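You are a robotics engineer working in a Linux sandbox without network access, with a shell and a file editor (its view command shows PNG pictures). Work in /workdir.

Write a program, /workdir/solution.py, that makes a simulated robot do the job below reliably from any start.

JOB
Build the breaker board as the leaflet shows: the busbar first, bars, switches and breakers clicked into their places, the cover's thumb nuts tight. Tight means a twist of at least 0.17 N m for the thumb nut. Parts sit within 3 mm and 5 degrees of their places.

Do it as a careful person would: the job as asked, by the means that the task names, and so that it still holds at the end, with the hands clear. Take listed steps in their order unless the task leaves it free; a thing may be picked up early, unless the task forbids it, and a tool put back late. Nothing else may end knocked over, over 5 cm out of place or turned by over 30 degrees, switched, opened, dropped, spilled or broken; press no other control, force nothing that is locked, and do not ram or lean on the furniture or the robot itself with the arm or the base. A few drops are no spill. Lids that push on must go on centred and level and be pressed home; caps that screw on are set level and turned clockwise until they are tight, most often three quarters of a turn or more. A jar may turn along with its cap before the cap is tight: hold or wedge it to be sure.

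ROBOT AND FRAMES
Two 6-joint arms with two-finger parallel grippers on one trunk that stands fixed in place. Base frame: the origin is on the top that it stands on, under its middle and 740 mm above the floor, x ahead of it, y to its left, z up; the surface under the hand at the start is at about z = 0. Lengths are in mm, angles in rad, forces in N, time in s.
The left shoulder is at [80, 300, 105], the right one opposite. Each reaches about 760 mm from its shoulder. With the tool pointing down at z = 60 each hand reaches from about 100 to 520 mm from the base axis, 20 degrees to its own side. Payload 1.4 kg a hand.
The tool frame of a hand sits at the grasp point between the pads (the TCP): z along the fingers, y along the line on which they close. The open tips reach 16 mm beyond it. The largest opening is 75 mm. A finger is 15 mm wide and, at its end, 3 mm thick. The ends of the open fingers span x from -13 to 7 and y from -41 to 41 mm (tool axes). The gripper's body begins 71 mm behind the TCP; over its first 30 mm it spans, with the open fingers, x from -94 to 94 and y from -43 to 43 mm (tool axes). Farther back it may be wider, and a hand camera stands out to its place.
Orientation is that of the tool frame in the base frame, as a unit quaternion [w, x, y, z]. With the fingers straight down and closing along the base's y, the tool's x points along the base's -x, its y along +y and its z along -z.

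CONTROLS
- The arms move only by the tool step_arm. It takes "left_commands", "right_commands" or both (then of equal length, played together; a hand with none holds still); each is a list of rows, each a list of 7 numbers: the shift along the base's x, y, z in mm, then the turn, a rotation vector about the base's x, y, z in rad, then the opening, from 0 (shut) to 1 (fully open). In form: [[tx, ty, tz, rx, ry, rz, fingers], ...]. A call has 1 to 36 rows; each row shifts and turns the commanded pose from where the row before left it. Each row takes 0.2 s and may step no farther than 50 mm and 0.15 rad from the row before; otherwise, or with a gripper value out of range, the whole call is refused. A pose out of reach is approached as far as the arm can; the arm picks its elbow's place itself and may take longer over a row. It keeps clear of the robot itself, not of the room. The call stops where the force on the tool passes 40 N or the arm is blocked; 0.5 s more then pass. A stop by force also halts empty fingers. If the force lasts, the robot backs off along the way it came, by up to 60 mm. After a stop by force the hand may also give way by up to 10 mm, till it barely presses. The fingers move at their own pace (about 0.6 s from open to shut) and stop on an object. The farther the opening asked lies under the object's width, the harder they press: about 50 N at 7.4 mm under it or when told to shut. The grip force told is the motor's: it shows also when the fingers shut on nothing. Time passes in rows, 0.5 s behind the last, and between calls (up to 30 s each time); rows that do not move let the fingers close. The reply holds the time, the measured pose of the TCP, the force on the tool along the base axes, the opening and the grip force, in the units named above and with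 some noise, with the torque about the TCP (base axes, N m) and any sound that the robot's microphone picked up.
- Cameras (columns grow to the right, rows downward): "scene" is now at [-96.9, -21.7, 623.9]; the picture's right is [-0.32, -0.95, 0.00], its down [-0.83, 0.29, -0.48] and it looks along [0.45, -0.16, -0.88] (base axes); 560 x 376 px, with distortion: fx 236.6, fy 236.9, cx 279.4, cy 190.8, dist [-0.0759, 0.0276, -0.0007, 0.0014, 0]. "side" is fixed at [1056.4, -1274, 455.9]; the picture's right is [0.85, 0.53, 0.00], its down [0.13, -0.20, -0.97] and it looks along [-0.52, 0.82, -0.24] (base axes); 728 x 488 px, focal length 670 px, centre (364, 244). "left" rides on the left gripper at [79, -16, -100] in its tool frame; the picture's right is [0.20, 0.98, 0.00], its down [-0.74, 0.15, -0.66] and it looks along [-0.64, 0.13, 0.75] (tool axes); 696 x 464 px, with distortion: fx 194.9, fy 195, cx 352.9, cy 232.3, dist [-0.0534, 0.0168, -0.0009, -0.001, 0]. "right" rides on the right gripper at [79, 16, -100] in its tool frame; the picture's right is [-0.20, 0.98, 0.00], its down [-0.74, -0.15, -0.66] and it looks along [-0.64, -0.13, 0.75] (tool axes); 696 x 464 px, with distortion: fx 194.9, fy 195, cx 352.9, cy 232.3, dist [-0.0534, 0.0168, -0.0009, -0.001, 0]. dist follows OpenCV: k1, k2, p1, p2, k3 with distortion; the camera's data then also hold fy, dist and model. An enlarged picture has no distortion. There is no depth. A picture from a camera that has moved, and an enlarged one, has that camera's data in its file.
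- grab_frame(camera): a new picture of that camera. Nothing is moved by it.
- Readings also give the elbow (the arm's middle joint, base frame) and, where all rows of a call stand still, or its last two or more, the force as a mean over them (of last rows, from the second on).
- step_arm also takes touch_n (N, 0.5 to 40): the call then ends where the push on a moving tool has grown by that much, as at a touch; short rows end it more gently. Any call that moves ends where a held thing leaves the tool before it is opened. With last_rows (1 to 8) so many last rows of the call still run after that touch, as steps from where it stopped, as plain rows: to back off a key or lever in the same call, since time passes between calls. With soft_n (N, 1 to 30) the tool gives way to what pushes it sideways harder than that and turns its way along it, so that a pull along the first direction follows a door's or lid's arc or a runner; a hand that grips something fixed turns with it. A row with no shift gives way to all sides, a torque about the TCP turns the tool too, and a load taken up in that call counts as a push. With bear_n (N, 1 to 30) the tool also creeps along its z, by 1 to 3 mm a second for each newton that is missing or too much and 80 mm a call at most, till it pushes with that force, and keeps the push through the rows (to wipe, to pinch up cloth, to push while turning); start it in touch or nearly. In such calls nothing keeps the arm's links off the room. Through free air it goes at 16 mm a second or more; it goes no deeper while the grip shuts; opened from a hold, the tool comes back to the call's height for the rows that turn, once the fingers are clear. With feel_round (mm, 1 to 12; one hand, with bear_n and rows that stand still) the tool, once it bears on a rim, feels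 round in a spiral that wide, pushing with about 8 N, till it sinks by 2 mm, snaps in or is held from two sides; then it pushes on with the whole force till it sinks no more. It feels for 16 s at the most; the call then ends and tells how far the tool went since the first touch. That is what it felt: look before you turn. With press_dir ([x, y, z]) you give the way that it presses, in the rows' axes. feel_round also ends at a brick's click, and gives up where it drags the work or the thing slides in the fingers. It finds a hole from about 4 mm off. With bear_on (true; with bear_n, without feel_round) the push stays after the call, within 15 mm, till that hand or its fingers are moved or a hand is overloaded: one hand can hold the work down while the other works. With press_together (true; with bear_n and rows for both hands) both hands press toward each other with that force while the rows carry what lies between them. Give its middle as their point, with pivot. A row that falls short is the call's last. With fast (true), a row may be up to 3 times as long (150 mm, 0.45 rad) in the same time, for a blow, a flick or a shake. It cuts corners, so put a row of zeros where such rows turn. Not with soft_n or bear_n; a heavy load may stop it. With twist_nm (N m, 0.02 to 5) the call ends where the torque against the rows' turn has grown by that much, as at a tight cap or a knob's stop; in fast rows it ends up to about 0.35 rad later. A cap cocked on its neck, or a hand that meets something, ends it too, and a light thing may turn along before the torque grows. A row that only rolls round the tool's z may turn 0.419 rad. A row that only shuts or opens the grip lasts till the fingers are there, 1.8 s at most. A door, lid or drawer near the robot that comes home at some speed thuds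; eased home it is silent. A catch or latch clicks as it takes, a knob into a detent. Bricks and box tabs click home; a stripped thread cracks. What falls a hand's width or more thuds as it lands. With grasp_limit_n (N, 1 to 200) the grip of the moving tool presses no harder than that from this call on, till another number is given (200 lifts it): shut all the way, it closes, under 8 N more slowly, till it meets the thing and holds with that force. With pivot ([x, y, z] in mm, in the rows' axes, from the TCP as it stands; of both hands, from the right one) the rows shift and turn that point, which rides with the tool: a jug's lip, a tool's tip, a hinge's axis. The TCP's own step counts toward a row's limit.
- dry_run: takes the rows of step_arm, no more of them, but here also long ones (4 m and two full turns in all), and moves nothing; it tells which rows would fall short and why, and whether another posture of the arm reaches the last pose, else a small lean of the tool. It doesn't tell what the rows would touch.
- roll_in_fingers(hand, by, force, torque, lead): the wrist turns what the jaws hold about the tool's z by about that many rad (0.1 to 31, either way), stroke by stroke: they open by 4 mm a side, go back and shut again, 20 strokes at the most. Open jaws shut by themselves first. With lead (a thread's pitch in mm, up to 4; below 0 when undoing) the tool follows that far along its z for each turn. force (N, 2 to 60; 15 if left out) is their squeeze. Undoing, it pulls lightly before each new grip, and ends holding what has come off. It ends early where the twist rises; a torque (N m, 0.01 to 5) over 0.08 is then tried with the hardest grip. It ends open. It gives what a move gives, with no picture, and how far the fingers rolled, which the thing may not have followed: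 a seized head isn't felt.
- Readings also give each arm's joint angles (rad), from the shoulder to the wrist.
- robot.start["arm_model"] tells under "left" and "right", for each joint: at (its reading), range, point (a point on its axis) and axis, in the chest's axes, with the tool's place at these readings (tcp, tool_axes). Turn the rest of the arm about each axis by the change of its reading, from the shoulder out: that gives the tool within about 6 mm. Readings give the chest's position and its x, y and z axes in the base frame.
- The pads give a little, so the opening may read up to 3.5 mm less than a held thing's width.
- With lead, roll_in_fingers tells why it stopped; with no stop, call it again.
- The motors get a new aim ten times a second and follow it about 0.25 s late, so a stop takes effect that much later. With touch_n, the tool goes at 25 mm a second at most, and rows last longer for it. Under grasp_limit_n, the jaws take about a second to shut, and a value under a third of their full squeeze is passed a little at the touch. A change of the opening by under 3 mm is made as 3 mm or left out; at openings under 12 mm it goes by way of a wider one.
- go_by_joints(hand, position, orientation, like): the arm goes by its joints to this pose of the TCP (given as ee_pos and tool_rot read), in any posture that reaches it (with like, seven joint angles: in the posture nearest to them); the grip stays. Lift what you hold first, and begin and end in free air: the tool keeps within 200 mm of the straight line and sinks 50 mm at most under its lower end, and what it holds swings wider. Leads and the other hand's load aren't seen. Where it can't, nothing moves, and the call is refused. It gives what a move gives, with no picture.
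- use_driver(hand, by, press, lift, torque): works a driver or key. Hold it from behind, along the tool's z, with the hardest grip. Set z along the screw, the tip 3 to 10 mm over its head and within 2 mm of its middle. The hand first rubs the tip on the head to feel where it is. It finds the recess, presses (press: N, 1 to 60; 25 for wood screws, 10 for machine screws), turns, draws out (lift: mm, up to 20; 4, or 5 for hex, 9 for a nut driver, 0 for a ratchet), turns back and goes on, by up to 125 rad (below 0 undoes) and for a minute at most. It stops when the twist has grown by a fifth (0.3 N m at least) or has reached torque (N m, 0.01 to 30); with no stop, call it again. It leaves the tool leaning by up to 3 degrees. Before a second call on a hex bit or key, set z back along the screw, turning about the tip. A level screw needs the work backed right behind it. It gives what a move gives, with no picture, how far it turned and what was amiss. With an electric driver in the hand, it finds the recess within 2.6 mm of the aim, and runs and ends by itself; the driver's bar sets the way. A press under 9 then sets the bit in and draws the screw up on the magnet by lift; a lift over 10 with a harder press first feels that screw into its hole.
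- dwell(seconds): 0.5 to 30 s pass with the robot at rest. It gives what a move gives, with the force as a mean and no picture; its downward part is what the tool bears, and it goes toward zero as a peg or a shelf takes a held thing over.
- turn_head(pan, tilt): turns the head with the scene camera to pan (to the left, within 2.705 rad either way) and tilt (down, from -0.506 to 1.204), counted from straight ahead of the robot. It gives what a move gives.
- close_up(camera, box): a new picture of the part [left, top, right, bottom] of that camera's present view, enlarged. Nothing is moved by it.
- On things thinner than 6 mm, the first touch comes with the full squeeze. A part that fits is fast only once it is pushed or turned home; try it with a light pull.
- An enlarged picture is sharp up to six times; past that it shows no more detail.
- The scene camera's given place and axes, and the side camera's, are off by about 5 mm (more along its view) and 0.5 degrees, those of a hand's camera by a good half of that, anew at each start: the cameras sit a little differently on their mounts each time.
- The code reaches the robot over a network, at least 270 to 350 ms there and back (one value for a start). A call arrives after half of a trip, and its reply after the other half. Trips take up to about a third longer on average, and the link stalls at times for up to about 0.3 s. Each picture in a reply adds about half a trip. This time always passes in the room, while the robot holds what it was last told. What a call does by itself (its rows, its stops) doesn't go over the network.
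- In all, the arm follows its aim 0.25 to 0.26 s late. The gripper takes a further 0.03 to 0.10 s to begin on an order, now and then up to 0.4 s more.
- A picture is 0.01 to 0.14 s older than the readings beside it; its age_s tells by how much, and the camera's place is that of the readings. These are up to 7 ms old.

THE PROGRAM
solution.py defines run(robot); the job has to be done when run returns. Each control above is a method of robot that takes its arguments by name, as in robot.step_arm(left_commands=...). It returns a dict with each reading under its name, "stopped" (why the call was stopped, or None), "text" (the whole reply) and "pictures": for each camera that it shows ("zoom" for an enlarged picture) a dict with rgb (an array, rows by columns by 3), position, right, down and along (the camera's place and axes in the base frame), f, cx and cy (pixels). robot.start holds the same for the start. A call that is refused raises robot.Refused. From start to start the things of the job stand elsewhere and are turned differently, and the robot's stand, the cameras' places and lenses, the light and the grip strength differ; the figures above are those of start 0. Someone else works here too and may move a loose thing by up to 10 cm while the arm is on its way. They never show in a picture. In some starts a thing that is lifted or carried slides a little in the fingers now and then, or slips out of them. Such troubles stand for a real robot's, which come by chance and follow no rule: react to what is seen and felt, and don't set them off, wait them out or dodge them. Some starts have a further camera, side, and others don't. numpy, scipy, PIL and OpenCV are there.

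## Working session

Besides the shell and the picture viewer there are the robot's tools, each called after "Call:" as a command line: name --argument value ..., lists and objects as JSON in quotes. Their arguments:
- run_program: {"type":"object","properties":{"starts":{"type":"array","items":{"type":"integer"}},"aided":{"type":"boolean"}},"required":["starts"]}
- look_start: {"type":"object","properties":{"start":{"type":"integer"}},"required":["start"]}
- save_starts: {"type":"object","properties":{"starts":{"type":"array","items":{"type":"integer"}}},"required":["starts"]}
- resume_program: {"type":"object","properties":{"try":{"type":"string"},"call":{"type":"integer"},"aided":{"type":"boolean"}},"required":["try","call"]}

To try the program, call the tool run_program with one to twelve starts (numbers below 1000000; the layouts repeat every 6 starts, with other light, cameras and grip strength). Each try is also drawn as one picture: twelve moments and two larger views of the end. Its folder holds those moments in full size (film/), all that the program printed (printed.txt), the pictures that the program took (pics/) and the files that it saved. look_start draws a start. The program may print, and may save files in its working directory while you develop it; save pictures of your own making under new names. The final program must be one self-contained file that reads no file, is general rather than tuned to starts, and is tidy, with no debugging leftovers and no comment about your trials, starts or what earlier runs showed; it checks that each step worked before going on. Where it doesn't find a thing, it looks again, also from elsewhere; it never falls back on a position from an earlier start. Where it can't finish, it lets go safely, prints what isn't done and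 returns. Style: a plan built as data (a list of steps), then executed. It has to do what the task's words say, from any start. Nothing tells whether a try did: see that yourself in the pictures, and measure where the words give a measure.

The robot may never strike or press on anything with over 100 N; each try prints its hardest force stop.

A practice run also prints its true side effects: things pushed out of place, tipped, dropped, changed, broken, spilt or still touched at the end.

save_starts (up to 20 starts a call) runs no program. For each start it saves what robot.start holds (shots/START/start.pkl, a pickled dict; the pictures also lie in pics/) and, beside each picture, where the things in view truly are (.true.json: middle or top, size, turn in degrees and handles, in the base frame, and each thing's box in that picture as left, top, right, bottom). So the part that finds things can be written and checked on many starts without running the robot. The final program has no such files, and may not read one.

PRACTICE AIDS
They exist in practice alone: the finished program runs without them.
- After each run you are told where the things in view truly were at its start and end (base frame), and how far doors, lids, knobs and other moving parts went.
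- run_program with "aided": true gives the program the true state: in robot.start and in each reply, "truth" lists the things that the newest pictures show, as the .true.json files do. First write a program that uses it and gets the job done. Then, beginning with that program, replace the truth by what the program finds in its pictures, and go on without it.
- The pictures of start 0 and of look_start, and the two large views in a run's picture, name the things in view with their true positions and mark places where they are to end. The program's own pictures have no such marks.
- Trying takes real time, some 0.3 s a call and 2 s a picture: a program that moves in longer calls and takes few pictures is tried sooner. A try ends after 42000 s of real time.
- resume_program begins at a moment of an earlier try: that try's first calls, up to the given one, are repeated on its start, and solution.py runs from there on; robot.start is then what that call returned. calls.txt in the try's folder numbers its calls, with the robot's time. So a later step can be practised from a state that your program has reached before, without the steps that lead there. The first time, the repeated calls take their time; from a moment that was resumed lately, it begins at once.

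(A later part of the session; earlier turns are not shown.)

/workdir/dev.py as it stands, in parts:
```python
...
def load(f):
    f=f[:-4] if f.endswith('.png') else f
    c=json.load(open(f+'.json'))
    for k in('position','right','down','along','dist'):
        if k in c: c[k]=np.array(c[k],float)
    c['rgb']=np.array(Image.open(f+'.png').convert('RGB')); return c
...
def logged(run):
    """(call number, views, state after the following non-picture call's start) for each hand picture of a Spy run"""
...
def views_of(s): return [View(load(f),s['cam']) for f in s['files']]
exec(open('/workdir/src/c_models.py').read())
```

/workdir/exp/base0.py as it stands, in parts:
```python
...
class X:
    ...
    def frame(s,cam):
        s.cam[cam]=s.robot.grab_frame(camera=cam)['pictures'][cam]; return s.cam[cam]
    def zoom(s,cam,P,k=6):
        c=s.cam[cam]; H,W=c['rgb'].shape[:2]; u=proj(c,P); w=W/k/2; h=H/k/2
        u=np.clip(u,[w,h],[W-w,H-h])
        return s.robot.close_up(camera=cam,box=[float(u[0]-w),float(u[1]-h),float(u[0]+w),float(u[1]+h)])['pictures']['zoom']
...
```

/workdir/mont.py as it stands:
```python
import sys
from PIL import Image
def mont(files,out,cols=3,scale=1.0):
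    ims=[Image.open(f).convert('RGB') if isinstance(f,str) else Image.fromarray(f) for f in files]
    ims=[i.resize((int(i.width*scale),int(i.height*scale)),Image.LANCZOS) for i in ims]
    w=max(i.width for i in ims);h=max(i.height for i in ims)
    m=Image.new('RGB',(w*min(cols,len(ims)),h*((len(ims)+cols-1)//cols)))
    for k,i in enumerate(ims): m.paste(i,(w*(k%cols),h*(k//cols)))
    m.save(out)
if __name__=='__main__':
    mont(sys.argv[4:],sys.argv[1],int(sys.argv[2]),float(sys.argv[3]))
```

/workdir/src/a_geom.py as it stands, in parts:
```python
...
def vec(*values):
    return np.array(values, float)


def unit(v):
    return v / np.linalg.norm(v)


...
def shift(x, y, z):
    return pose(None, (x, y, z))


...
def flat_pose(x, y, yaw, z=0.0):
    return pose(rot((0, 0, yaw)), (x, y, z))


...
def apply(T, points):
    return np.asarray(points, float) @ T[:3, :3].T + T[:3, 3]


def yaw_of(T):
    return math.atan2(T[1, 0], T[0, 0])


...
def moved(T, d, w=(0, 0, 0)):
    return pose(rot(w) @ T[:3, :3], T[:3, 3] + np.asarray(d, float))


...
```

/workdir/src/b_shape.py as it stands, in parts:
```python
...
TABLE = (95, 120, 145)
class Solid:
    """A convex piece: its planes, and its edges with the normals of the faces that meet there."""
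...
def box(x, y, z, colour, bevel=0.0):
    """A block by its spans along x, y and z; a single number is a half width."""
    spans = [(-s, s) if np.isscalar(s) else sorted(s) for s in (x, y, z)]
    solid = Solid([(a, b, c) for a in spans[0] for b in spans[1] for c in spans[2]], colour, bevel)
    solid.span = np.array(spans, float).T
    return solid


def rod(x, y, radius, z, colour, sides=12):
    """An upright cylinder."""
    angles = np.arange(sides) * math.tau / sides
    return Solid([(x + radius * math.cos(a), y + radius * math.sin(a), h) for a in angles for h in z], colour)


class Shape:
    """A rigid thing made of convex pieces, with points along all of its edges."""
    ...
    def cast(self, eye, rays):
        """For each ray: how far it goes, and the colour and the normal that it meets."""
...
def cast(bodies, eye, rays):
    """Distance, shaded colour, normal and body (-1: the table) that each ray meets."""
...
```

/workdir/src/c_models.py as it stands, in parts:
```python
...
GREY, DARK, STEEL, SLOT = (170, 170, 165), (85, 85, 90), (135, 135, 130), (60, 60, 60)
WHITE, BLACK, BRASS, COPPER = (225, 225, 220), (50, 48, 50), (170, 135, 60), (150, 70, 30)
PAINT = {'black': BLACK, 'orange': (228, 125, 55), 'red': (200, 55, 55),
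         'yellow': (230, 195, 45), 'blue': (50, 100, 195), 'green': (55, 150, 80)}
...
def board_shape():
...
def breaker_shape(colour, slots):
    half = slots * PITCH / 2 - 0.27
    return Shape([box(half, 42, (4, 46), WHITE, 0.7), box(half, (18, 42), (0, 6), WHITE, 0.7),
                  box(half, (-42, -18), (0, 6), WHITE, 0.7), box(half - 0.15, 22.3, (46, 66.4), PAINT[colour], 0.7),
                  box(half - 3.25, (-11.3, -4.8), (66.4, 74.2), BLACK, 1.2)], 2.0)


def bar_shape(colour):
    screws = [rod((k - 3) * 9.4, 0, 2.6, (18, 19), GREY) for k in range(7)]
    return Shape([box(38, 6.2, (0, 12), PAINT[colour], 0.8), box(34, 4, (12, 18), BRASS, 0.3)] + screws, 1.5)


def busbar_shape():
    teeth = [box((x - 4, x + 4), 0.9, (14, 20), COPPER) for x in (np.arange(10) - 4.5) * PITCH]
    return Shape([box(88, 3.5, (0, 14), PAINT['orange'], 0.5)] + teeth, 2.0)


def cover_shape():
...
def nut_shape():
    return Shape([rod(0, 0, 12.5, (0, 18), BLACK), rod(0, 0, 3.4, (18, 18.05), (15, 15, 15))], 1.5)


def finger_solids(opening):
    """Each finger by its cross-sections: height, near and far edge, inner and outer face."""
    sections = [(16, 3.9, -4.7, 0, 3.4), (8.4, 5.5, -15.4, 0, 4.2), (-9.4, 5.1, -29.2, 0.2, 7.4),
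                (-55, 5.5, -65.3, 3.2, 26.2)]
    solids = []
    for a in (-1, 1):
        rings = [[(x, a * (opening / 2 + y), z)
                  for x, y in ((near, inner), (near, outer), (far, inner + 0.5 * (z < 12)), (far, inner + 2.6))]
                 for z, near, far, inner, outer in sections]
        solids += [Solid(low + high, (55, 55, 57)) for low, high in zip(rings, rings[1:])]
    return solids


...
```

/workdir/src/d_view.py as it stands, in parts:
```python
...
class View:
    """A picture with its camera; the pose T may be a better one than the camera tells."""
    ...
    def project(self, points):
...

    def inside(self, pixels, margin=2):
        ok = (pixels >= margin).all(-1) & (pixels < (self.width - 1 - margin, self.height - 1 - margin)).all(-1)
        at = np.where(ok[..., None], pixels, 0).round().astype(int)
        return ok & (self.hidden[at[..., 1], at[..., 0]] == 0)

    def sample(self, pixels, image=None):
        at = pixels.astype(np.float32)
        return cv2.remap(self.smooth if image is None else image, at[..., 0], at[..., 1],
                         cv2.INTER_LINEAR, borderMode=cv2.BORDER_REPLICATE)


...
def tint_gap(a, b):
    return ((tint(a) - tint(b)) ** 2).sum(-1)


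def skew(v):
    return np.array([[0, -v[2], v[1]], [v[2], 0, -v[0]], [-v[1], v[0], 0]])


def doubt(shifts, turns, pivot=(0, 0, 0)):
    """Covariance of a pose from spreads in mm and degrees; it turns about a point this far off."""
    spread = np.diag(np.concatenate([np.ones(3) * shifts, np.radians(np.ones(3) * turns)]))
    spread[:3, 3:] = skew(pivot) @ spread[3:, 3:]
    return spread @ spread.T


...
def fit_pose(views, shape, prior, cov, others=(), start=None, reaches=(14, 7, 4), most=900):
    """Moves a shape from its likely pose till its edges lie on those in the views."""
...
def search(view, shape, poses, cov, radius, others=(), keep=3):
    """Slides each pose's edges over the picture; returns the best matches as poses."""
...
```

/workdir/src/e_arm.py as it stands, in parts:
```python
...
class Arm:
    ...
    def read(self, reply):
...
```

View /workdir/pics/m.png

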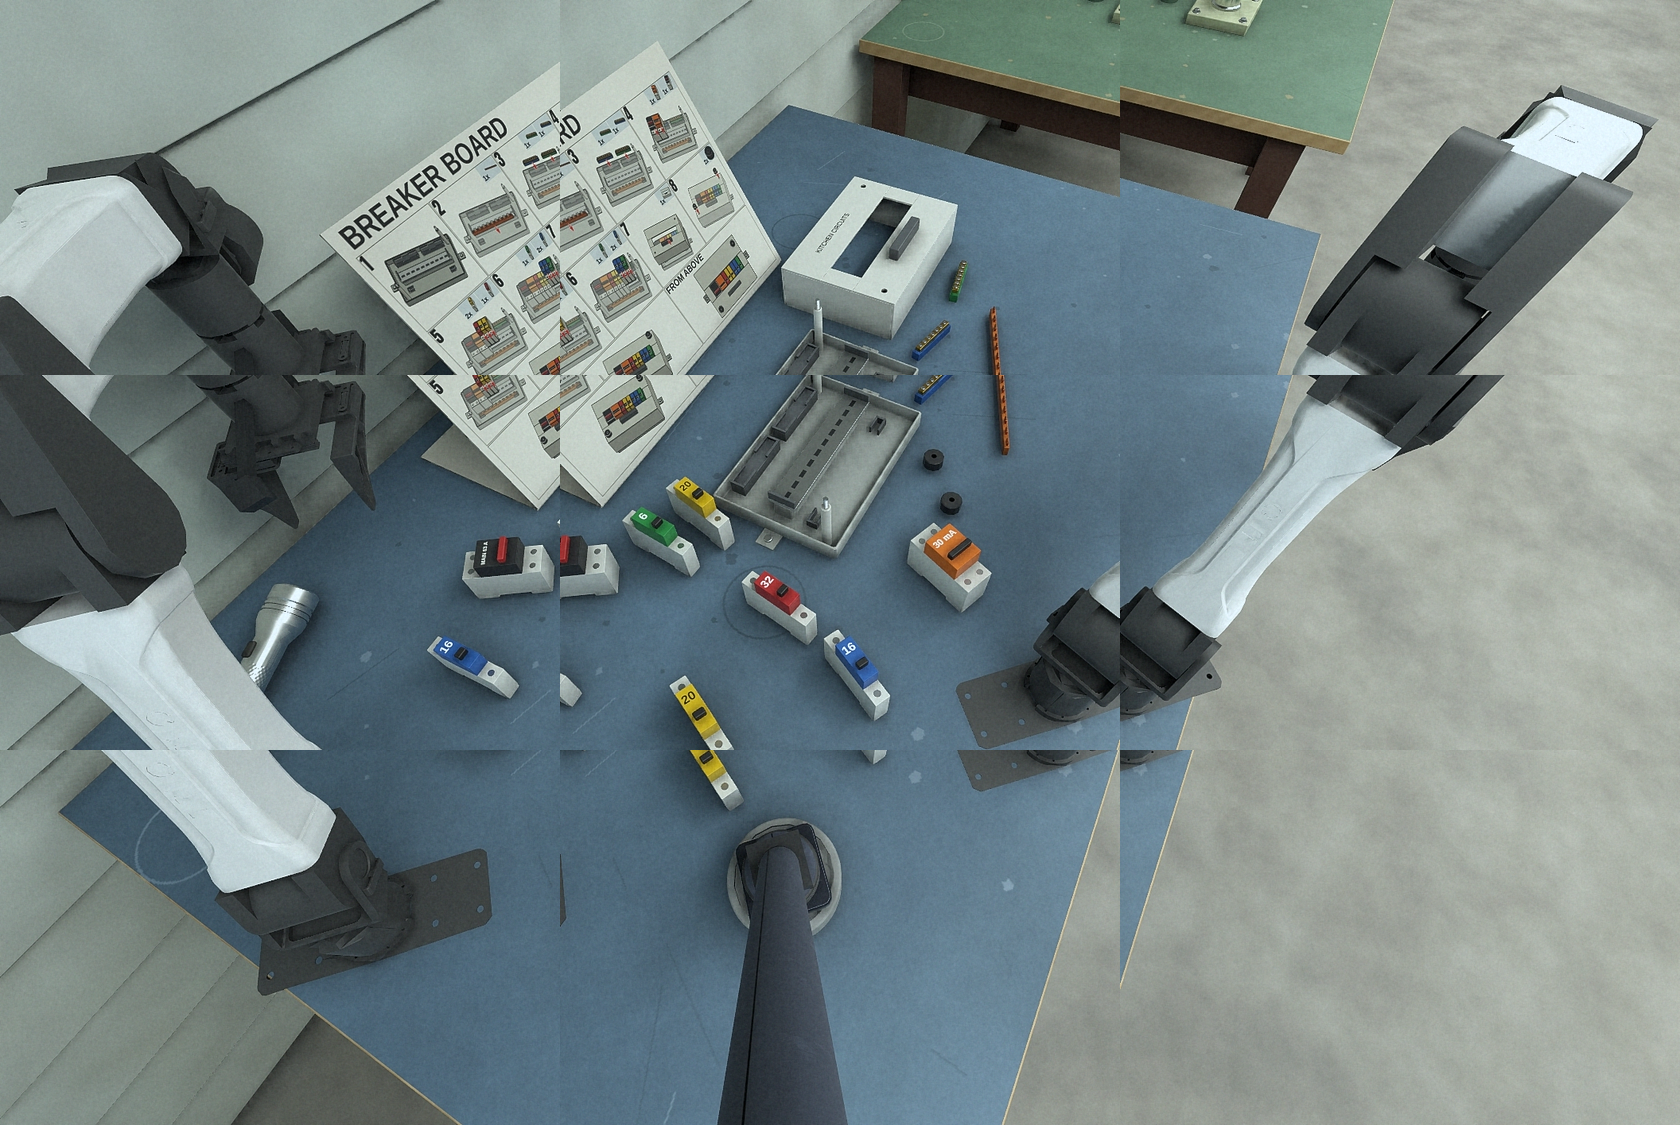

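```bash
cd /workdir && cat >> src/d_view.py <<'E'


def stitched(tiles):
    """One view from enlarged pictures that share their camera's place and axes."""
    views = [View(tile) for tile in tiles]
    focal = max(v.focal[0] for v in views)
    ends = np.array([(corner - v.centre) / v.focal * focal for v in views for corner in ((0, 0), (v.width, v.height))])
    centre, (width, height) = -ends.min(0), np.ptp(ends, axis=0).astype(int)
    rgb = np.zeros((height, width, 3), np.uint8)
    for v in views:
        k = focal / v.focal
        cv2.warpAffine(v.rgb, np.c_[np.diag(k), centre - k * v.centre], (width, height), rgb,
                       cv2.INTER_LINEAR, cv2.BORDER_TRANSPARENT)
    return View({**tiles[0], 'rgb': rgb, 'f': focal, 'fy': focal, 'cx': centre[0] + 0.5, 'cy': centre[1] + 0.5})
E
cat >> dev.py <<'E'
def pano(s,run='015'):
    return stitched([load(f) for f in sorted(glob.glob(f'/workdir/runs/{run}_start{s}/pics/*zoom.png'))[-9:]])
def truth(s):
    t=[]
    for k in (s%6,s%6+6,s%6+12):
      for f in glob.glob(f'/workdir/shots/{k}/pics/*.true.json'):
        for u in json.load(open(f))['things']:
            if not any(u['centre']==v['centre'] for v in t): t.append(u)
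    return t
def ground(v,u,z):
    d=v.T[:3,:3]@np.r_[(np.array(u)-v.centre)/v.focal,1]; return v.T[:3,3]+d*(z-v.T[2,3])/d[2]
E
cat > t.py <<'E'
exec(open('dev.py').read())
ims=[]
for s in (13,15):
    v=pano(s); print(v.rgb.shape,v.focal,v.T[:3,3])
    im=v.rgb.copy()
    L=[u for u in truth(s) if u['name']=='leaflet'][0]; T=flat_pose(*L['centre'][:2],np.radians(L['yaw']))
    for P,c in (([(-210,-96,0),(210,-96,0),(210,38,265),(-210,38,265)],(255,0,0)),([(-210,-96,0),(210,-96,0),(210,96,0),(-210,96,0)],(0,255,0))):
        cv2.polylines(im,[v.project(apply(T,P)).round().astype(np.int32)],True,c,1)
    for z,r in ((0,55),(50,35),(100,25),(200,22),(300,22)):
        a=np.linspace(0,6.28,30); cv2.polylines(im,[v.project(np.c_[r*np.cos(a),r*np.sin(a),0*a+z]).round().astype(np.int32)],True,(255,255,0),1)
    ims.append(im[:,150:1150])
mont(ims,'pics/m.png',2,.9)
E
python3 t.py; python3 mont.py pics/m2.png 2 1.2 shots/{6,7}/pics/000_side.png
```

```text
(1088, 1620, 3) [807.4 807.4] [-94.8 -20.2 625.2]
(1085, 1616, 3) [748.4 748.4] [-94.1 -20.5 623.8]
```

View /workdir/pics/m.png

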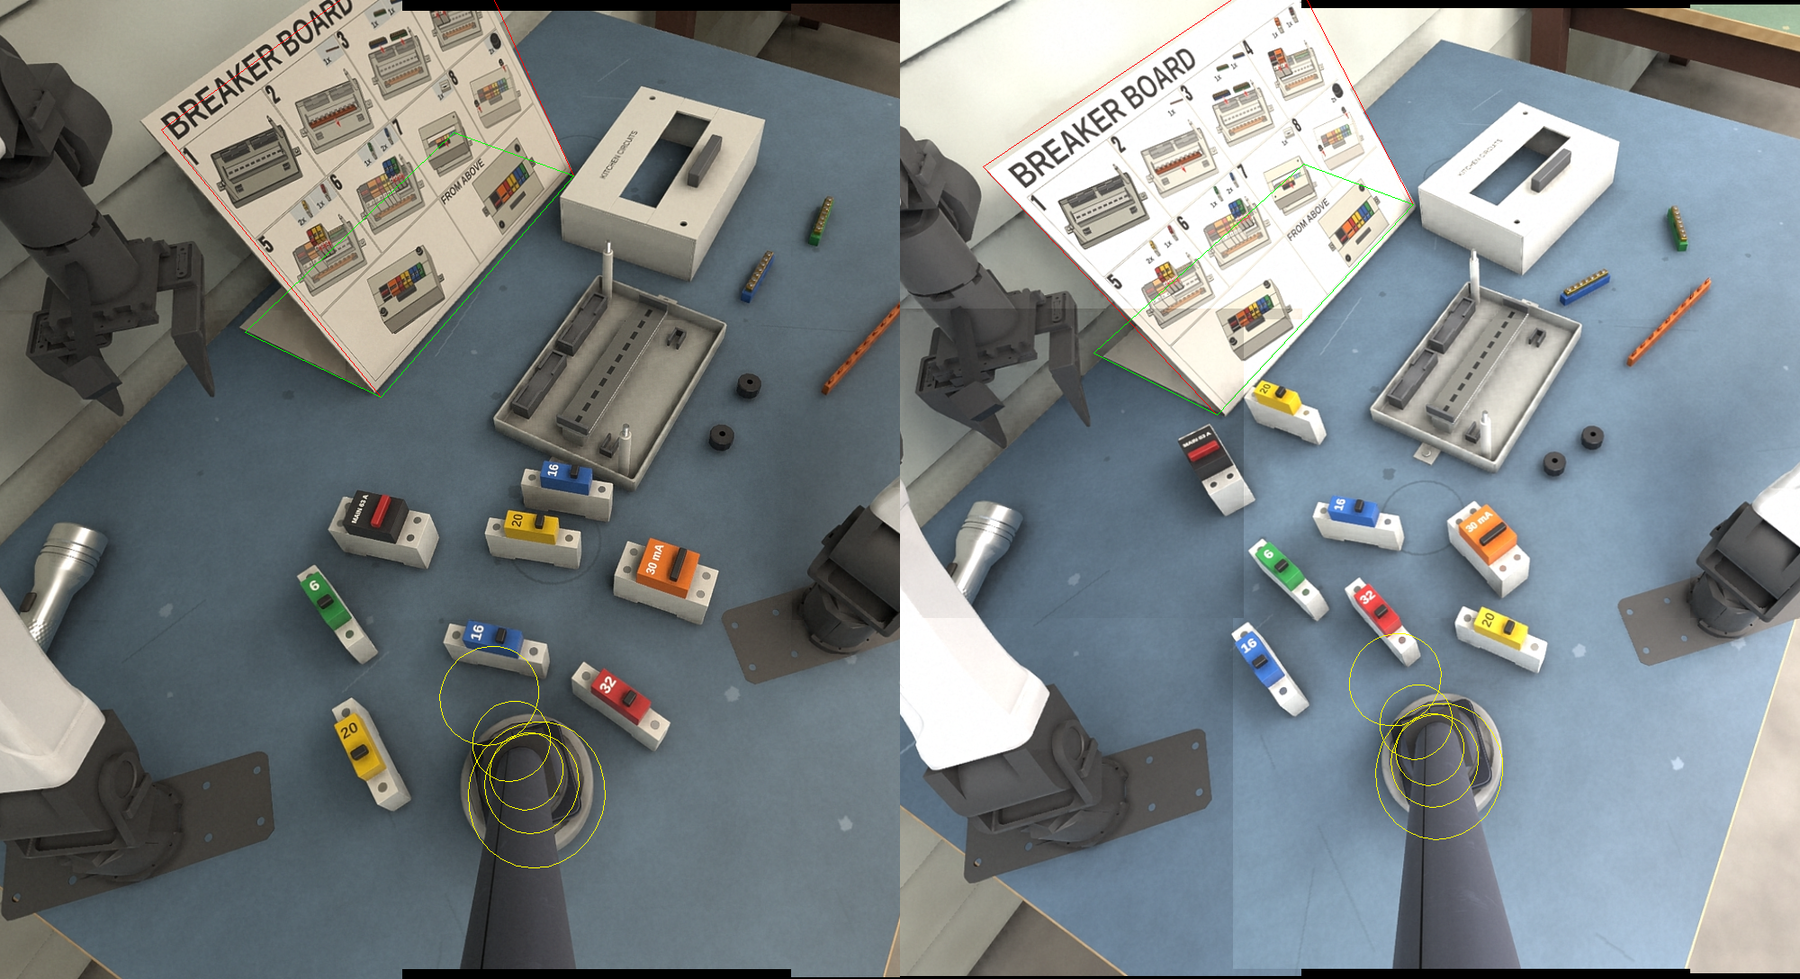

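View /workdir/start0/pics/000_side.png

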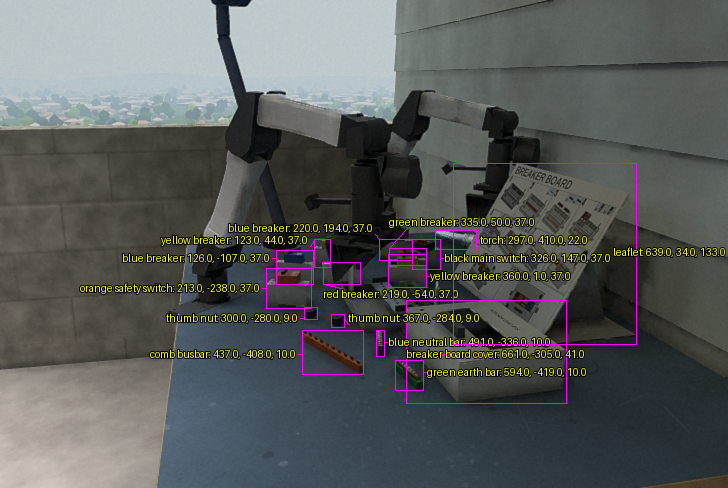

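```bash
cd /workdir && python3 - <<'E'
s=open('src/d_view.py').read()
i=s.index('def stitched')
s=s[:i]+'''def stitched(tiles):
    """One view from enlarged pictures that share their camera's place and axes, evened out in brightness."""
    views = [View(tile) for tile in tiles]
    focal = max(v.focal[0] for v in views)
    ends = np.array([(corner - v.centre) / v.focal * focal for v in views for corner in ((0, 0), (v.width, v.height))])
    centre, (width, height) = -ends.min(0), np.ptp(ends, axis=0).astype(int)
    whole = np.full((height, width, 3), np.nan, np.float32)
    for v in views:
        k = focal / v.focal
        part = cv2.warpAffine(v.rgb.astype(np.float32), np.c_[np.diag(k), centre - k * v.centre], (width, height),
                              borderValue=(np.nan,) * 3)
        ratios = (whole + 1) / (part + 1)
        shared = np.isfinite(ratios).all(2)
        whole = np.where(np.isnan(whole), part * (np.median(ratios[shared], 0) if shared.any() else 1), whole)
    view = View({**tiles[0], 'rgb': np.nan_to_num(whole), 'f': focal, 'fy': focal,
                 'cx': centre[0] + 0.5, 'cy': centre[1] + 0.5})
    view.hidden = cv2.dilate(np.isnan(whole[..., 0]).astype(np.uint8), np.ones((7, 7)))
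    return view
'''
open('src/d_view.py','w').write(s)
s=open('dev.py').read()
s=s.replace("return stitched([load(f) for f in sorted(glob.glob(f'/workdir/runs/{run}_start{s}/pics/*zoom.png'))[-9:]])","fs=sorted(glob.glob(f'/workdir/runs/{run}_start{s}/pics/*zoom.png'))[-9:]; return stitched([load(fs[k]) for k in (4,1,3,5,7,0,2,6,8)])")
open('dev.py','w').write(s)
E
cat > t.py <<'E'
exec(open('dev.py').read())
from collections import defaultdict
R=defaultdict(list); ims=[]
for s in range(12,18):
    v=pano(s)
    g=np.mgrid[100:600:10,-500:200:10,0:1].reshape(3,-1).T.astype(float)
    px=v.project(g); c=v.sample(px[None])[0][v.inside(px)]
    med=np.median(c,0); print(s,med)
    im=v.smooth*(np.array(TABLE)/med)
    ims.append(np.clip(im,0,255).astype(np.uint8)[:900,300:1350])
    for u in truth(s):
        n=u['name'].split()[0]; T=flat_pose(*u['centre'][:2],np.radians(u['yaw']))
        p=v.project(apply(T,[(0,0,u['size'][2]*.8)]))[0].astype(int); r=22
        w=im[p[1]-r:p[1]+r,p[0]-r:p[0]+r].reshape(-1,3)
        if 'bar' in u['name']: n=u['name']
        key={'comb busbar':'orange','blue neutral bar':'blue','green earth bar':'green'}.get(n,n)
        if key in PAINT and key!='black':
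            d=tint_gap(w,np.array(PAINT[key],float)); R[n].append(np.median(w[np.argsort(d)[:120]],0))
        elif key in('black','thumb'): R[n].append(np.median(w[np.argsort(w.sum(1))[:250]],0))
        else: R[n].append(np.median(w[np.argsort(-w.sum(1))[:800]],0))
for n in R: print(n,np.array(R[n]).round().astype(int).tolist())
mont(ims,'pics/m.png',3,.6)
E
python3 t.py
```

```text
12 [ 81.89 104.75 118.39]
13 [ 84.87  97.07 102.33]
14 [ 96.85 112.18 123.86]
15 [131.89 153.4  169.56]
16 [ 91.74 108.79 120.04]
17 [ 87.3  106.57 118.71]
comb busbar [[144, 80, 47], [160, 88, 52], [152, 87, 50], [158, 91, 56], [133, 74, 41], [147, 82, 47]]
breaker [[230, 243, 251], [73, 93, 116], [102, 111, 121], [183, 198, 217], [176, 187, 193], [208, 224, 232]]
blue neutral bar [[42, 77, 139], [63, 94, 153], [73, 100, 150], [36, 69, 133], [51, 85, 148], [55, 89, 151]]
green earth bar [[85, 126, 105], [84, 129, 100], [53, 116, 80], [32, 63, 48], [35, 100, 61], [54, 111, 76]]
black [[44, 43, 48], [47, 43, 46], [44, 46, 52], [50, 46, 50], [52, 47, 52], [35, 39, 44]]
orange [[226, 129, 57], [243, 135, 60], [231, 131, 58], [182, 108, 50], [226, 126, 55], [250, 147, 73]]
red [[184, 58, 63], [211, 76, 80], [185, 60, 65], [174, 60, 64], [183, 59, 63], [191, 67, 73]]
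yellow [[214, 187, 43], [219, 191, 41], [195, 168, 36], [202, 176, 37], [216, 189, 41], [212, 186, 41], [180, 163, 38], [182, 172, 52], [217, 189, 40], [204, 178, 38], [225, 200, 47], [230, 206, 52]]
blue [[64, 116, 211], [47, 96, 181], [60, 111, 207], [61, 112, 209], [60, 112, 207], [49, 97, 183], [55, 103, 188], [54, 103, 188], [54, 100, 183], [56, 107, 199], [59, 110, 205], [56, 108, 201]]
green [[53, 146, 82], [52, 143, 79], [53, 143, 80], [54, 144, 83], [55, 150, 84], [49, 137, 77]]
thumb [[36, 44, 50], [36, 45, 54], [27, 33, 40], [25, 31, 37], [29, 33, 39], [29, 35, 42], [38, 44, 52], [35, 41, 50], [37, 45, 53], [36, 43, 51], [34, 41, 51], [31, 39, 48]]
torch [[177, 190, 202], [217, 231, 247], [213, 227, 242], [201, 215, 232], [178, 191, 200], [148, 165, 176]]
leaflet [[226, 235, 240], [234, 242, 247], [231, 243, 249], [183, 198, 217], [239, 248, 254], [173, 187, 195]]
```

View /workdir/pics/m.png

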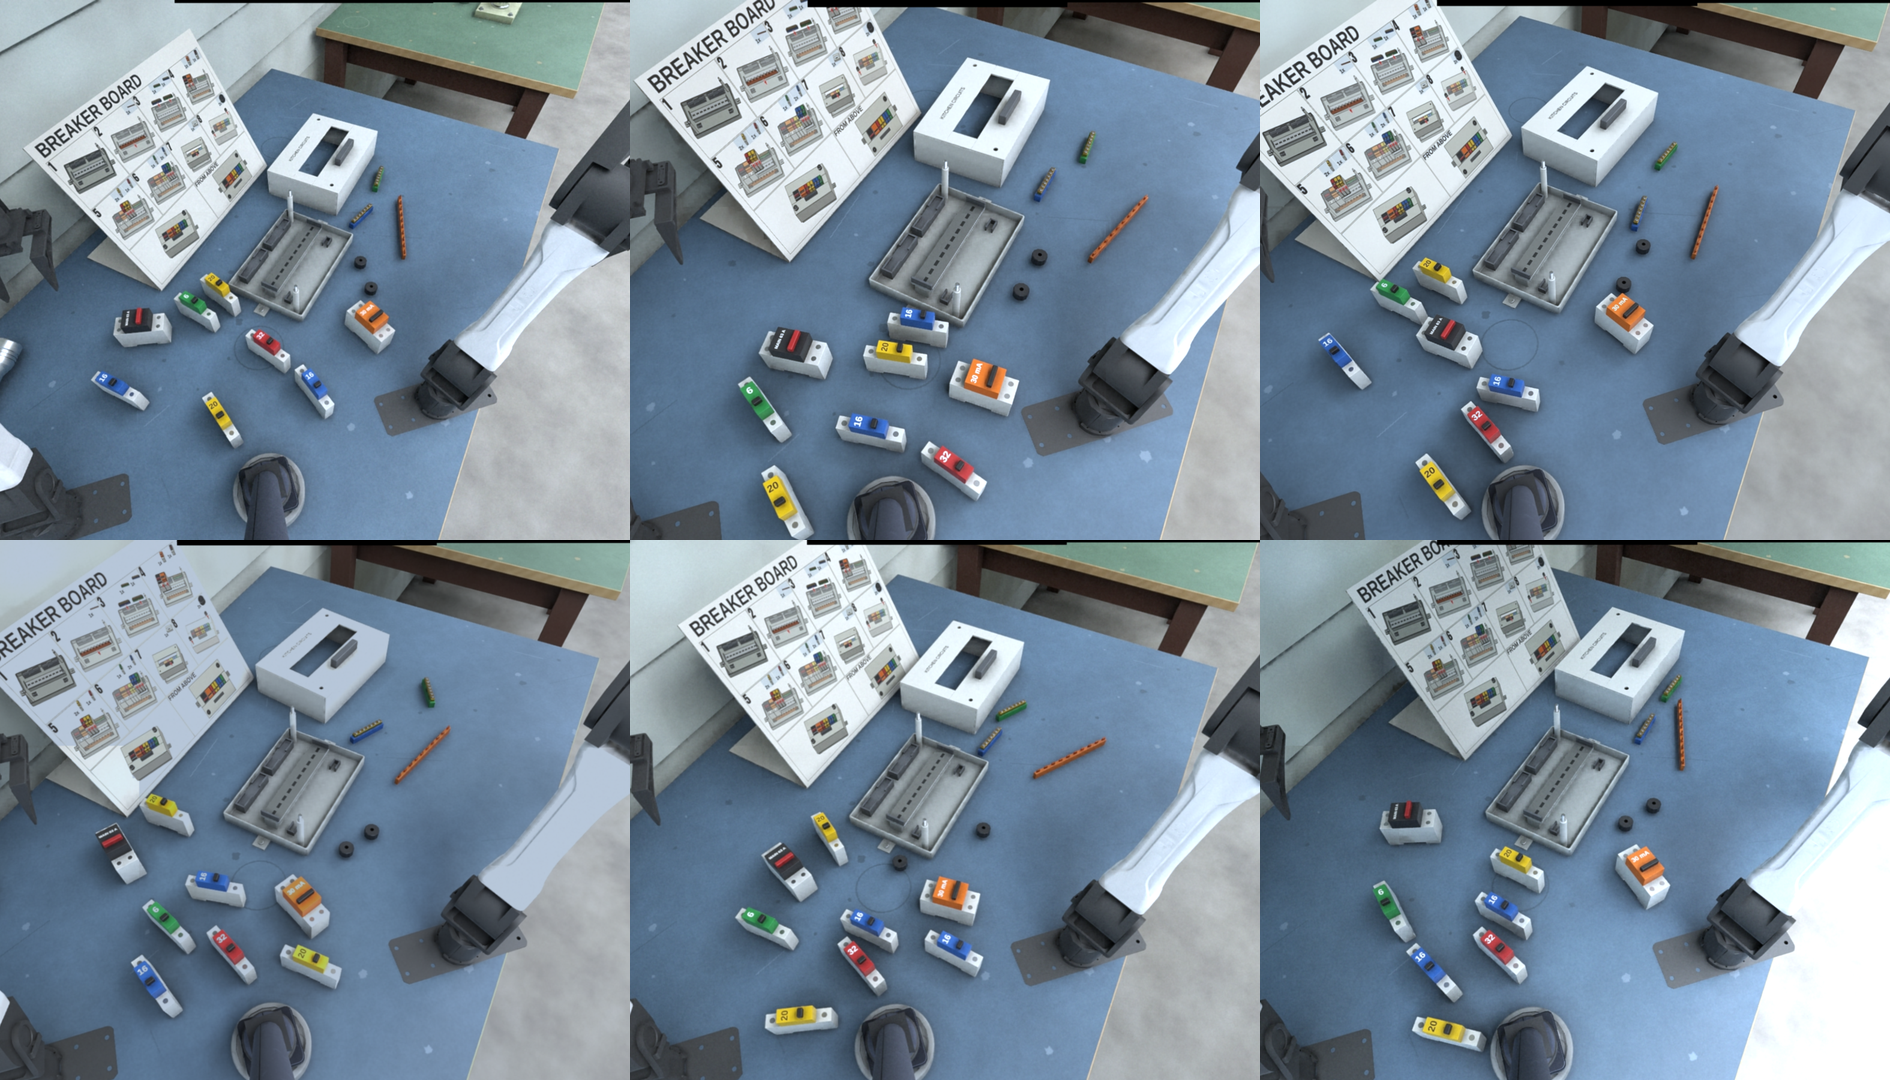

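```bash
cd /workdir && sed -i 's/^TABLE = .*/TABLE = (100, 121, 140)/' src/b_shape.py && python3 - <<'E'
s=open('src/c_models.py').read()
s=s.replace("""box(half - 3.25, (-11.3, -4.8), (66.4, 74.2), BLACK, 1.2)], 2.0)""","""box(half - 3.25, (-11.3, -4.8), (66.4, 74.2), PAINT['red'] if colour == 'black' else BLACK, 1.2)], 2.0)""")
s=s.replace('''def finger_solids''','''def leaflet_shape():
    panel = [(x, y + t, z) for x in (-210, 210) for y, z in ((-96, 0), (38, 265)) for t in (0, 3)]
    return Shape([Solid(panel, WHITE), box(210, (-93, 96), (0, 2), GREY)], 8.0)


def stand_shape():
    """The head's pole and the feet of both arms, in the base frame."""
    pole = [(x + 22 * math.cos(a), 22 * math.sin(a), z) for x, z in ((0, 60), (-135, 500)) for a in np.arange(8) * 0.785]
    solids = [rod(0, 0, 56, (0, 10), GREY), rod(0, 0, 44, (10, 75), BLACK), Solid(pole, BLACK)]
    for y in (-300, 300):
        solids += [rod(60, y, 58, (0, 140), BLACK), box((22, 98), (y - 105, y + 105), (0, 6), BLACK)]
    return Shape(solids, 8.0)


def finger_solids''')
open('src/c_models.py','w').write(s)
s=open('src/d_view.py').read()
s=s.replace('''    def inside(self''','''    def towards(self, point, pixel, half):
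        """A small square view of the surroundings of a point, with so many mm to a pixel."""
        eye = self.T[:3, 3]
        far, along = np.linalg.norm(point - eye), unit(point - eye)
        right = unit(np.cross(self.T[:3, 1], along))
        axes = np.array([right, np.cross(along, right), along])
        across = (np.mgrid[-half:half, -half:half][::-1].transpose(1, 2, 0) + 0.5) * pixel
        pixels = self.project(point + across @ axes[:2])
        coarser = np.linalg.norm(pixels[half, half + 1] - pixels[half, half])
        source = cv2.GaussianBlur(self.rgb, (0, 0), 0.4 * coarser) if coarser > 1.3 else self.rgb
        view = View({'rgb': self.sample(pixels, source), 'f': far / pixel, 'cx': half, 'cy': half,
                     'position': eye, **dict(zip(('right', 'down', 'along'), axes))})
        view.hidden = (~self.inside(pixels)).astype(np.uint8)
        return view

    def even_out(self, places):
        """Scales the colours so that the table, which shows at most of these places, has its usual one."""
        pixels = self.project(places)
        gain = TABLE / np.median(self.sample(pixels[self.inside(pixels)][None])[0], axis=0)
        self.rgb, self.smooth = ((image * gain).astype(np.float32) for image in (self.rgb, self.smooth))

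    def inside(self''')
s=s.replace('''def skew(v):''','''def likeness(colours, colour):
    """From 0 to 1, how well colours of an evened view match this one."""
    lighter = np.log((colours.mean(-1) + 25) / (np.mean(colour) + 25))
    return np.exp(-0.5 * (tint_gap(colours, vec(*colour)) / 0.2 ** 2 + (lighter / 0.3) ** 2))


def skew(v):''')
open('src/d_view.py','w').write(s)
E
cat > src/dd_find.py <<'E'


# ---------------------------------------------------------------- finding things on the table

class Kind:
    """A kind of thing: its shape, its telling colour with the middle and the size of that patch, its symmetry."""

    def __init__(self, shape, colour, patch, spread, folds=1):
        self.shape, self.colour, self.patch, self.spread, self.folds = shape, colour, vec(*patch), spread, folds


def table_grid(low, high, step, z=0.0):
    x, y = np.meshgrid(*(np.arange(a, b, step) for a, b in zip(low, high)))
    return np.stack([x, y, np.full(x.shape, z)], -1)


def seeds(view, kind, height, area, others, count):
    """Places at this height where a patch of the kind's colour stands out."""
    step = max(2.0, kind.spread / 8)
    places = table_grid(*area, step, height)
    pixels = view.project(places)
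    liking = (likeness(view.sample(pixels), kind.colour) * view.inside(pixels)).astype(np.float32)
    lit = liking > 0.05
    rays = places[lit] - view.T[:3, 3]
    reach = cast(others, view.T[:3, 3], rays / np.linalg.norm(rays, axis=1, keepdims=True))[0]
    liking[lit] *= reach > np.linalg.norm(rays, axis=1) + 12
    inner, outer = (cv2.GaussianBlur(liking, (0, 0), k * kind.spread / step, borderType=cv2.BORDER_CONSTANT)
                    for k in (1, 2))
    merit = inner - outer
    peaks = np.flatnonzero((merit == cv2.dilate(merit, np.ones((7, 7)))) & (merit > 0.15 * merit.max()) & (merit > 0.005))
    return places.reshape(-1, 3)[peaks[np.argsort(-merit.flat[peaks])[:count]]]


def spot(view, kind, area, others, rests=(np.eye(4),), count=4):
    """The best fit of the kind at each likely place of an evened view, the best first."""
    shape, fits = kind.shape, []
    cov = doubt((30, 30, 0.5), (0.3, 0.3, 8))
    yaws = np.arange(0, math.tau / kind.folds - 0.01, math.radians(10))
    for seed in seeds(view, kind, apply(rests[0], kind.patch)[2], area, others, count):
        eye = view.T[:3, 3]
        pixel = max(shape.radius / 35, np.linalg.norm(seed - eye) / view.focal[0])
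        slide = int(max(8, min(1.2 * kind.spread / pixel, 24)))
        near = view.towards(seed, pixel, int(1.6 * shape.radius / pixel) + slide + 10)
        poses = []
        for rest in rests:
            patch = apply(rest, kind.patch)
            x, y, _ = eye + (seed - eye) * (patch[2] - eye[2]) / (seed[2] - eye[2])
            poses += [flat_pose(x, y, yaw) @ shift(-patch[0], -patch[1], 0) @ rest for yaw in yaws]
        rough = [fit_pose([near], shape, T, cov, others, reaches=(5, 3), most=300).T
                 for T in search(near, shape, poses, cov, slide, others, 4)]
        if rough and kind.folds == 1:
            rough.append(moved(rough[0], (0, 0, 0), (0, 0, math.pi)))
        fine = [fit_pose([view], shape, T, cov, others, reaches=(7, 4, 3), most=500) for T in rough]
        fits += sorted((f for f in fine if f.count >= 20), key=lambda f: -f.score)[:1]
    return sorted(fits, key=lambda f: -f.score)
E
cat > t.py <<'E'
exec(open('dev.py').read()); exec(open('src/dd_find.py').read())
import time,sys
K={'leaflet':Kind(leaflet_shape(),WHITE,(0,-29,133),110),'board':Kind(board_shape(),(135,135,135),(0,0,12),60),'cover':Kind(cover_shape(),WHITE,(0,0,50),65)}
for c in('orange','black','red','yellow','blue','green'): K[c]=Kind(breaker_shape(c,2 if c in('black','orange') else 1),PAINT[c],(0,0,60),14)
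K['busbar']=Kind(busbar_shape(),(150,80,45),(0,0,10),35,2)
K['blue bar']=Kind(bar_shape('blue'),(40,75,140),(0,0,7),18,2); K['green bar']=Kind(bar_shape('green'),(45,105,62),(0,0,7),18,2); K['nut']=Kind(nut_shape(),(40,42,48),(0,0,11),9,36)
N={'cover':'breaker board cover','busbar':'comb','blue bar':'blue neutral','green bar':'green earth','nut':'thumb','blue':'blue br','green':'green br'}
area=((-50,-650),(900,350)); out={}
for s in map(int,sys.argv[1:]):
    v=pano(s); v.even_out(table_grid((100,-500),(600,200),10).reshape(-1,3)); others=[(stand_shape(),np.eye(4))]; t0=time.time(); line=''
    for n,k in K.items():
        fs=spot(v,k,area,others); m=2 if n in('yellow','blue','nut') else 1
        line+=f'{n}:'
        for f in fs[:m]:
            tr=[u for u in truth(s) if u['name'].startswith(N.get(n,n))]
            if tr:
                u=min(tr,key=lambda u:np.linalg.norm(u['centre'][:2]-f.T[:2,3])); e=f.T[:2,3]-u['centre'][:2]; a=(np.degrees(yaw_of(f.T))-u['yaw']+180/k.folds)%(360/k.folds)-180/k.folds
            else: e=f.T[:2,3]; a=np.degrees(yaw_of(f.T))
            line+='(%.0f %.0f %.0f) '%(*e,a); others.append((k.shape,f.T)); out.setdefault(s,[]).append((n,f.T))
        line+=' '.join('%.2f'%f.score for f in fs)+' | '
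    print(s,round(time.time()-t0),line)
    pickle.dump(out[s],open(f'found{s}.pkl','wb'))
E
(OMP_NUM_THREADS=1 python3 t.py 12 13 14 > o1.txt 2>&1 &  OMP_NUM_THREADS=1 python3 t.py 15 16 17 > o2.txt 2>&1; wait); cat o1.txt o2.txt
```

```text
12 14 leaflet:(-13 2 -0) 0.55 0.13 | board:(398 -152 -45) 0.58 0.12 0.10 0.07 | cover:(-17 5 0) 0.67 0.48 0.17 0.15 | orange:(-9 2 -0) 0.79 0.41 0.33 0.12 | black:(-9 2 0) 0.80 0.24 0.22 0.13 | red:(-9 2 -0) 0.74 0.16 | yellow:(-8 3 0) (-10 3 0) 0.75 0.68 | blue:(-9 3 0) (-9 3 0) 0.74 0.72 0.18 | green:(-10 2 -1) 0.74 0.12 | busbar:(-11 4 -0) 0.32 | blue bar:(-13 5 0) 0.34 0.06 0.05 0.01 | green bar:(-15 5 -1) 0.30 0.11 0.05 0.05 | nut:(-13 5 2) (-11 5 1) 0.65 0.63 0.34 0.29 | 
13 14 leaflet:(8 4 -1) 0.58 0.12 | board:(378 -188 -45) 0.64 0.12 0.09 0.06 | cover:(5 1 -0) 0.75 0.75 0.50 0.07 | orange:(3 3 -0) 0.78 0.42 0.39 0.11 | black:(595 270 143) 0.24 0.22 0.16 0.14 | red:(3 4 0) 0.65 0.32 0.13 | yellow:(3 3 0) (3 4 -0) 0.72 0.70 | blue:(3 4 -1) (3 3 -0) 0.75 0.72 | green:(4 3 -0) 0.66 0.12 | busbar:(3 2 0) 0.38 0.02 | blue bar:(5 1 -0) 0.28 0.06 0.05 0.03 | green bar:(5 -0 -1) 0.30 0.15 0.06 0.02 | nut:(2 3 -2) (3 3 -1) 0.69 0.63 0.19 0.17 | 
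14 14 leaflet:(6 14 -0) 0.58 0.11 | board:(415 -146 -44) 0.63 0.13 0.07 0.03 | cover:(7 15 1) 0.74 0.46 0.29 0.12 | orange:(7 7 1) 0.79 0.42 0.30 0.14 | black:(452 -407 -8) 0.25 0.25 0.15 0.09 | red:(4 4 1) 0.71 0.33 0.16 | yellow:(3 8 1) (4 4 1) 0.75 0.59 | blue:(6 5 1) (2 6 1) 0.74 0.72 | green:(3 7 1) 0.74 0.15 | busbar:(9 12 1) 0.40 0.02 | blue bar:(7 11 -1) 0.23 0.07 0.02 0.01 | green bar:(8 14 1) 0.44 0.09 0.09 0.03 | nut:(6 9 -1) (6 11 -3) 0.68 0.66 0.25 0.16 | 
15 14 leaflet:(-4 -8 -0) 0.48 0.12 | board:(405 -159 -45) 0.53 0.12 0.05 0.04 | cover:(-15 1 -180) 0.47 0.27 0.24 0.12 | orange:(1 -5 -0) 0.59 0.37 0.35 0.12 | black:(-4 -9 1) 0.66 0.22 0.17 0.11 | red:(1 -6 -0) 0.62 0.15 | yellow:(-4 -7 -1) (2 -5 -1) 0.61 0.54 | blue:(-1 -7 -1) (1 -8 0) 0.66 0.56 0.09 | green:(-0 -8 0) 0.68 0.08 | busbar:(-4 2 1) 0.38 | blue bar:(186 32 19) 0.39 0.35 0.02 0.02 | green bar:(-7 4 -0) 0.33 0.09 0.05 0.04 | nut:(-3 -1 0) (-2 -2 -4) 0.63 0.60 0.20 0.16 | 
16 16 leaflet:(-7 6 0) 0.51 0.27 0.11 | board:(402 -148 -45) 0.53 0.13 0.07 0.06 | cover:(-17 14 -180) 0.51 0.49 0.16 0.12 | orange:(-3 6 0) 0.68 0.37 0.14 0.09 | black:(399 -454 -161) 0.20 0.20 0.14 0.12 | red:(-1 5 0) 0.66 0.35 0.14 0.09 | yellow:(-6 5 -0) (-0 3 -0) 0.64 0.61 | blue:(-1 6 -0) (-2 5 -1) 0.72 0.66 0.11 | green:(-2 3 0) 0.70 0.15 | busbar:(-9 15 1) 0.48 | blue bar:(-15 19 -0) 0.25 0.04 0.03 0.01 | green bar:(-13 14 1) 0.45 0.07 0.05 0.01 | nut:(-7 11 1) (-5 6 0) 0.63 0.53 0.39 0.23 | 
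17 14 leaflet:(2 -8 -1) 0.54 0.16 0.09 | board:(407 -164 -45) 0.59 0.11 0.11 0.08 | cover:(-2 -11 -1) 0.71 0.19 0.09 0.05 | orange:(-5 -7 -1) 0.74 0.40 0.39 0.13 | black:(250 234 99) 0.21 0.20 0.18 0.17 | red:(-4 -5 -1) 0.62 0.30 0.17 | yellow:(-3 -6 -0) (-4 -3 0) 0.72 0.61 | blue:(-3 -5 -0) (-4 -4 -0) 0.70 0.68 0.09 | green:(-2 -5 -1) 0.72 0.14 | busbar:(-3 -12 -1) 0.31 0.02 | blue bar:(-1 -11 -0) 0.29 0.06 0.03 0.02 | green bar:(-1 -13 -0) 0.40 0.07 0.06 0.04 | nut:(-5 -8 3) (-4 -9 -0) 0.68 0.66 0.29 0.23 | 
```

```bash
cd /workdir && cat > t.py <<'E'
exec(open('dev.py').read())
L=logged('013'); print([(s['n'],s['held'],len(s['files'])) for s in L])
E
python3 t.py; ls runs/013_start6/*.png | tr '\n' ' '; python3 mont.py pics/m.png 1 1.3 runs/013_start6/pre_bluebar.png runs/014_start6/done_busbar.png
```

```text
[(2, None, 2), (4, None, 1), (7, None, 2), (10, None, 2), (18, 'busbar', 2), (21, 'busbar', 2), (29, 'busbar', 2), (38, 'busbar', 2), (41, 'busbar', 2), (55, None, 2), (58, None, 2), (61, None, 2), (69, 'bluebar', 2), (72, 'bluebar', 2), (77, 'bluebar', 2), (87, 'bluebar', 2), (90, 'bluebar', 2), (104, None, 2)]
runs/013_start6/done_bluebar.png runs/013_start6/done_busbar.png runs/013_start6/film.png runs/013_start6/held_bluebar.png runs/013_start6/held_busbar.png runs/013_start6/in_bluebar.png runs/013_start6/in_busbar.png runs/013_start6/over_bluebar.png runs/013_start6/over_busbar.png runs/013_start6/pre_bluebar.png runs/013_start6/pre_busbar.png 
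```

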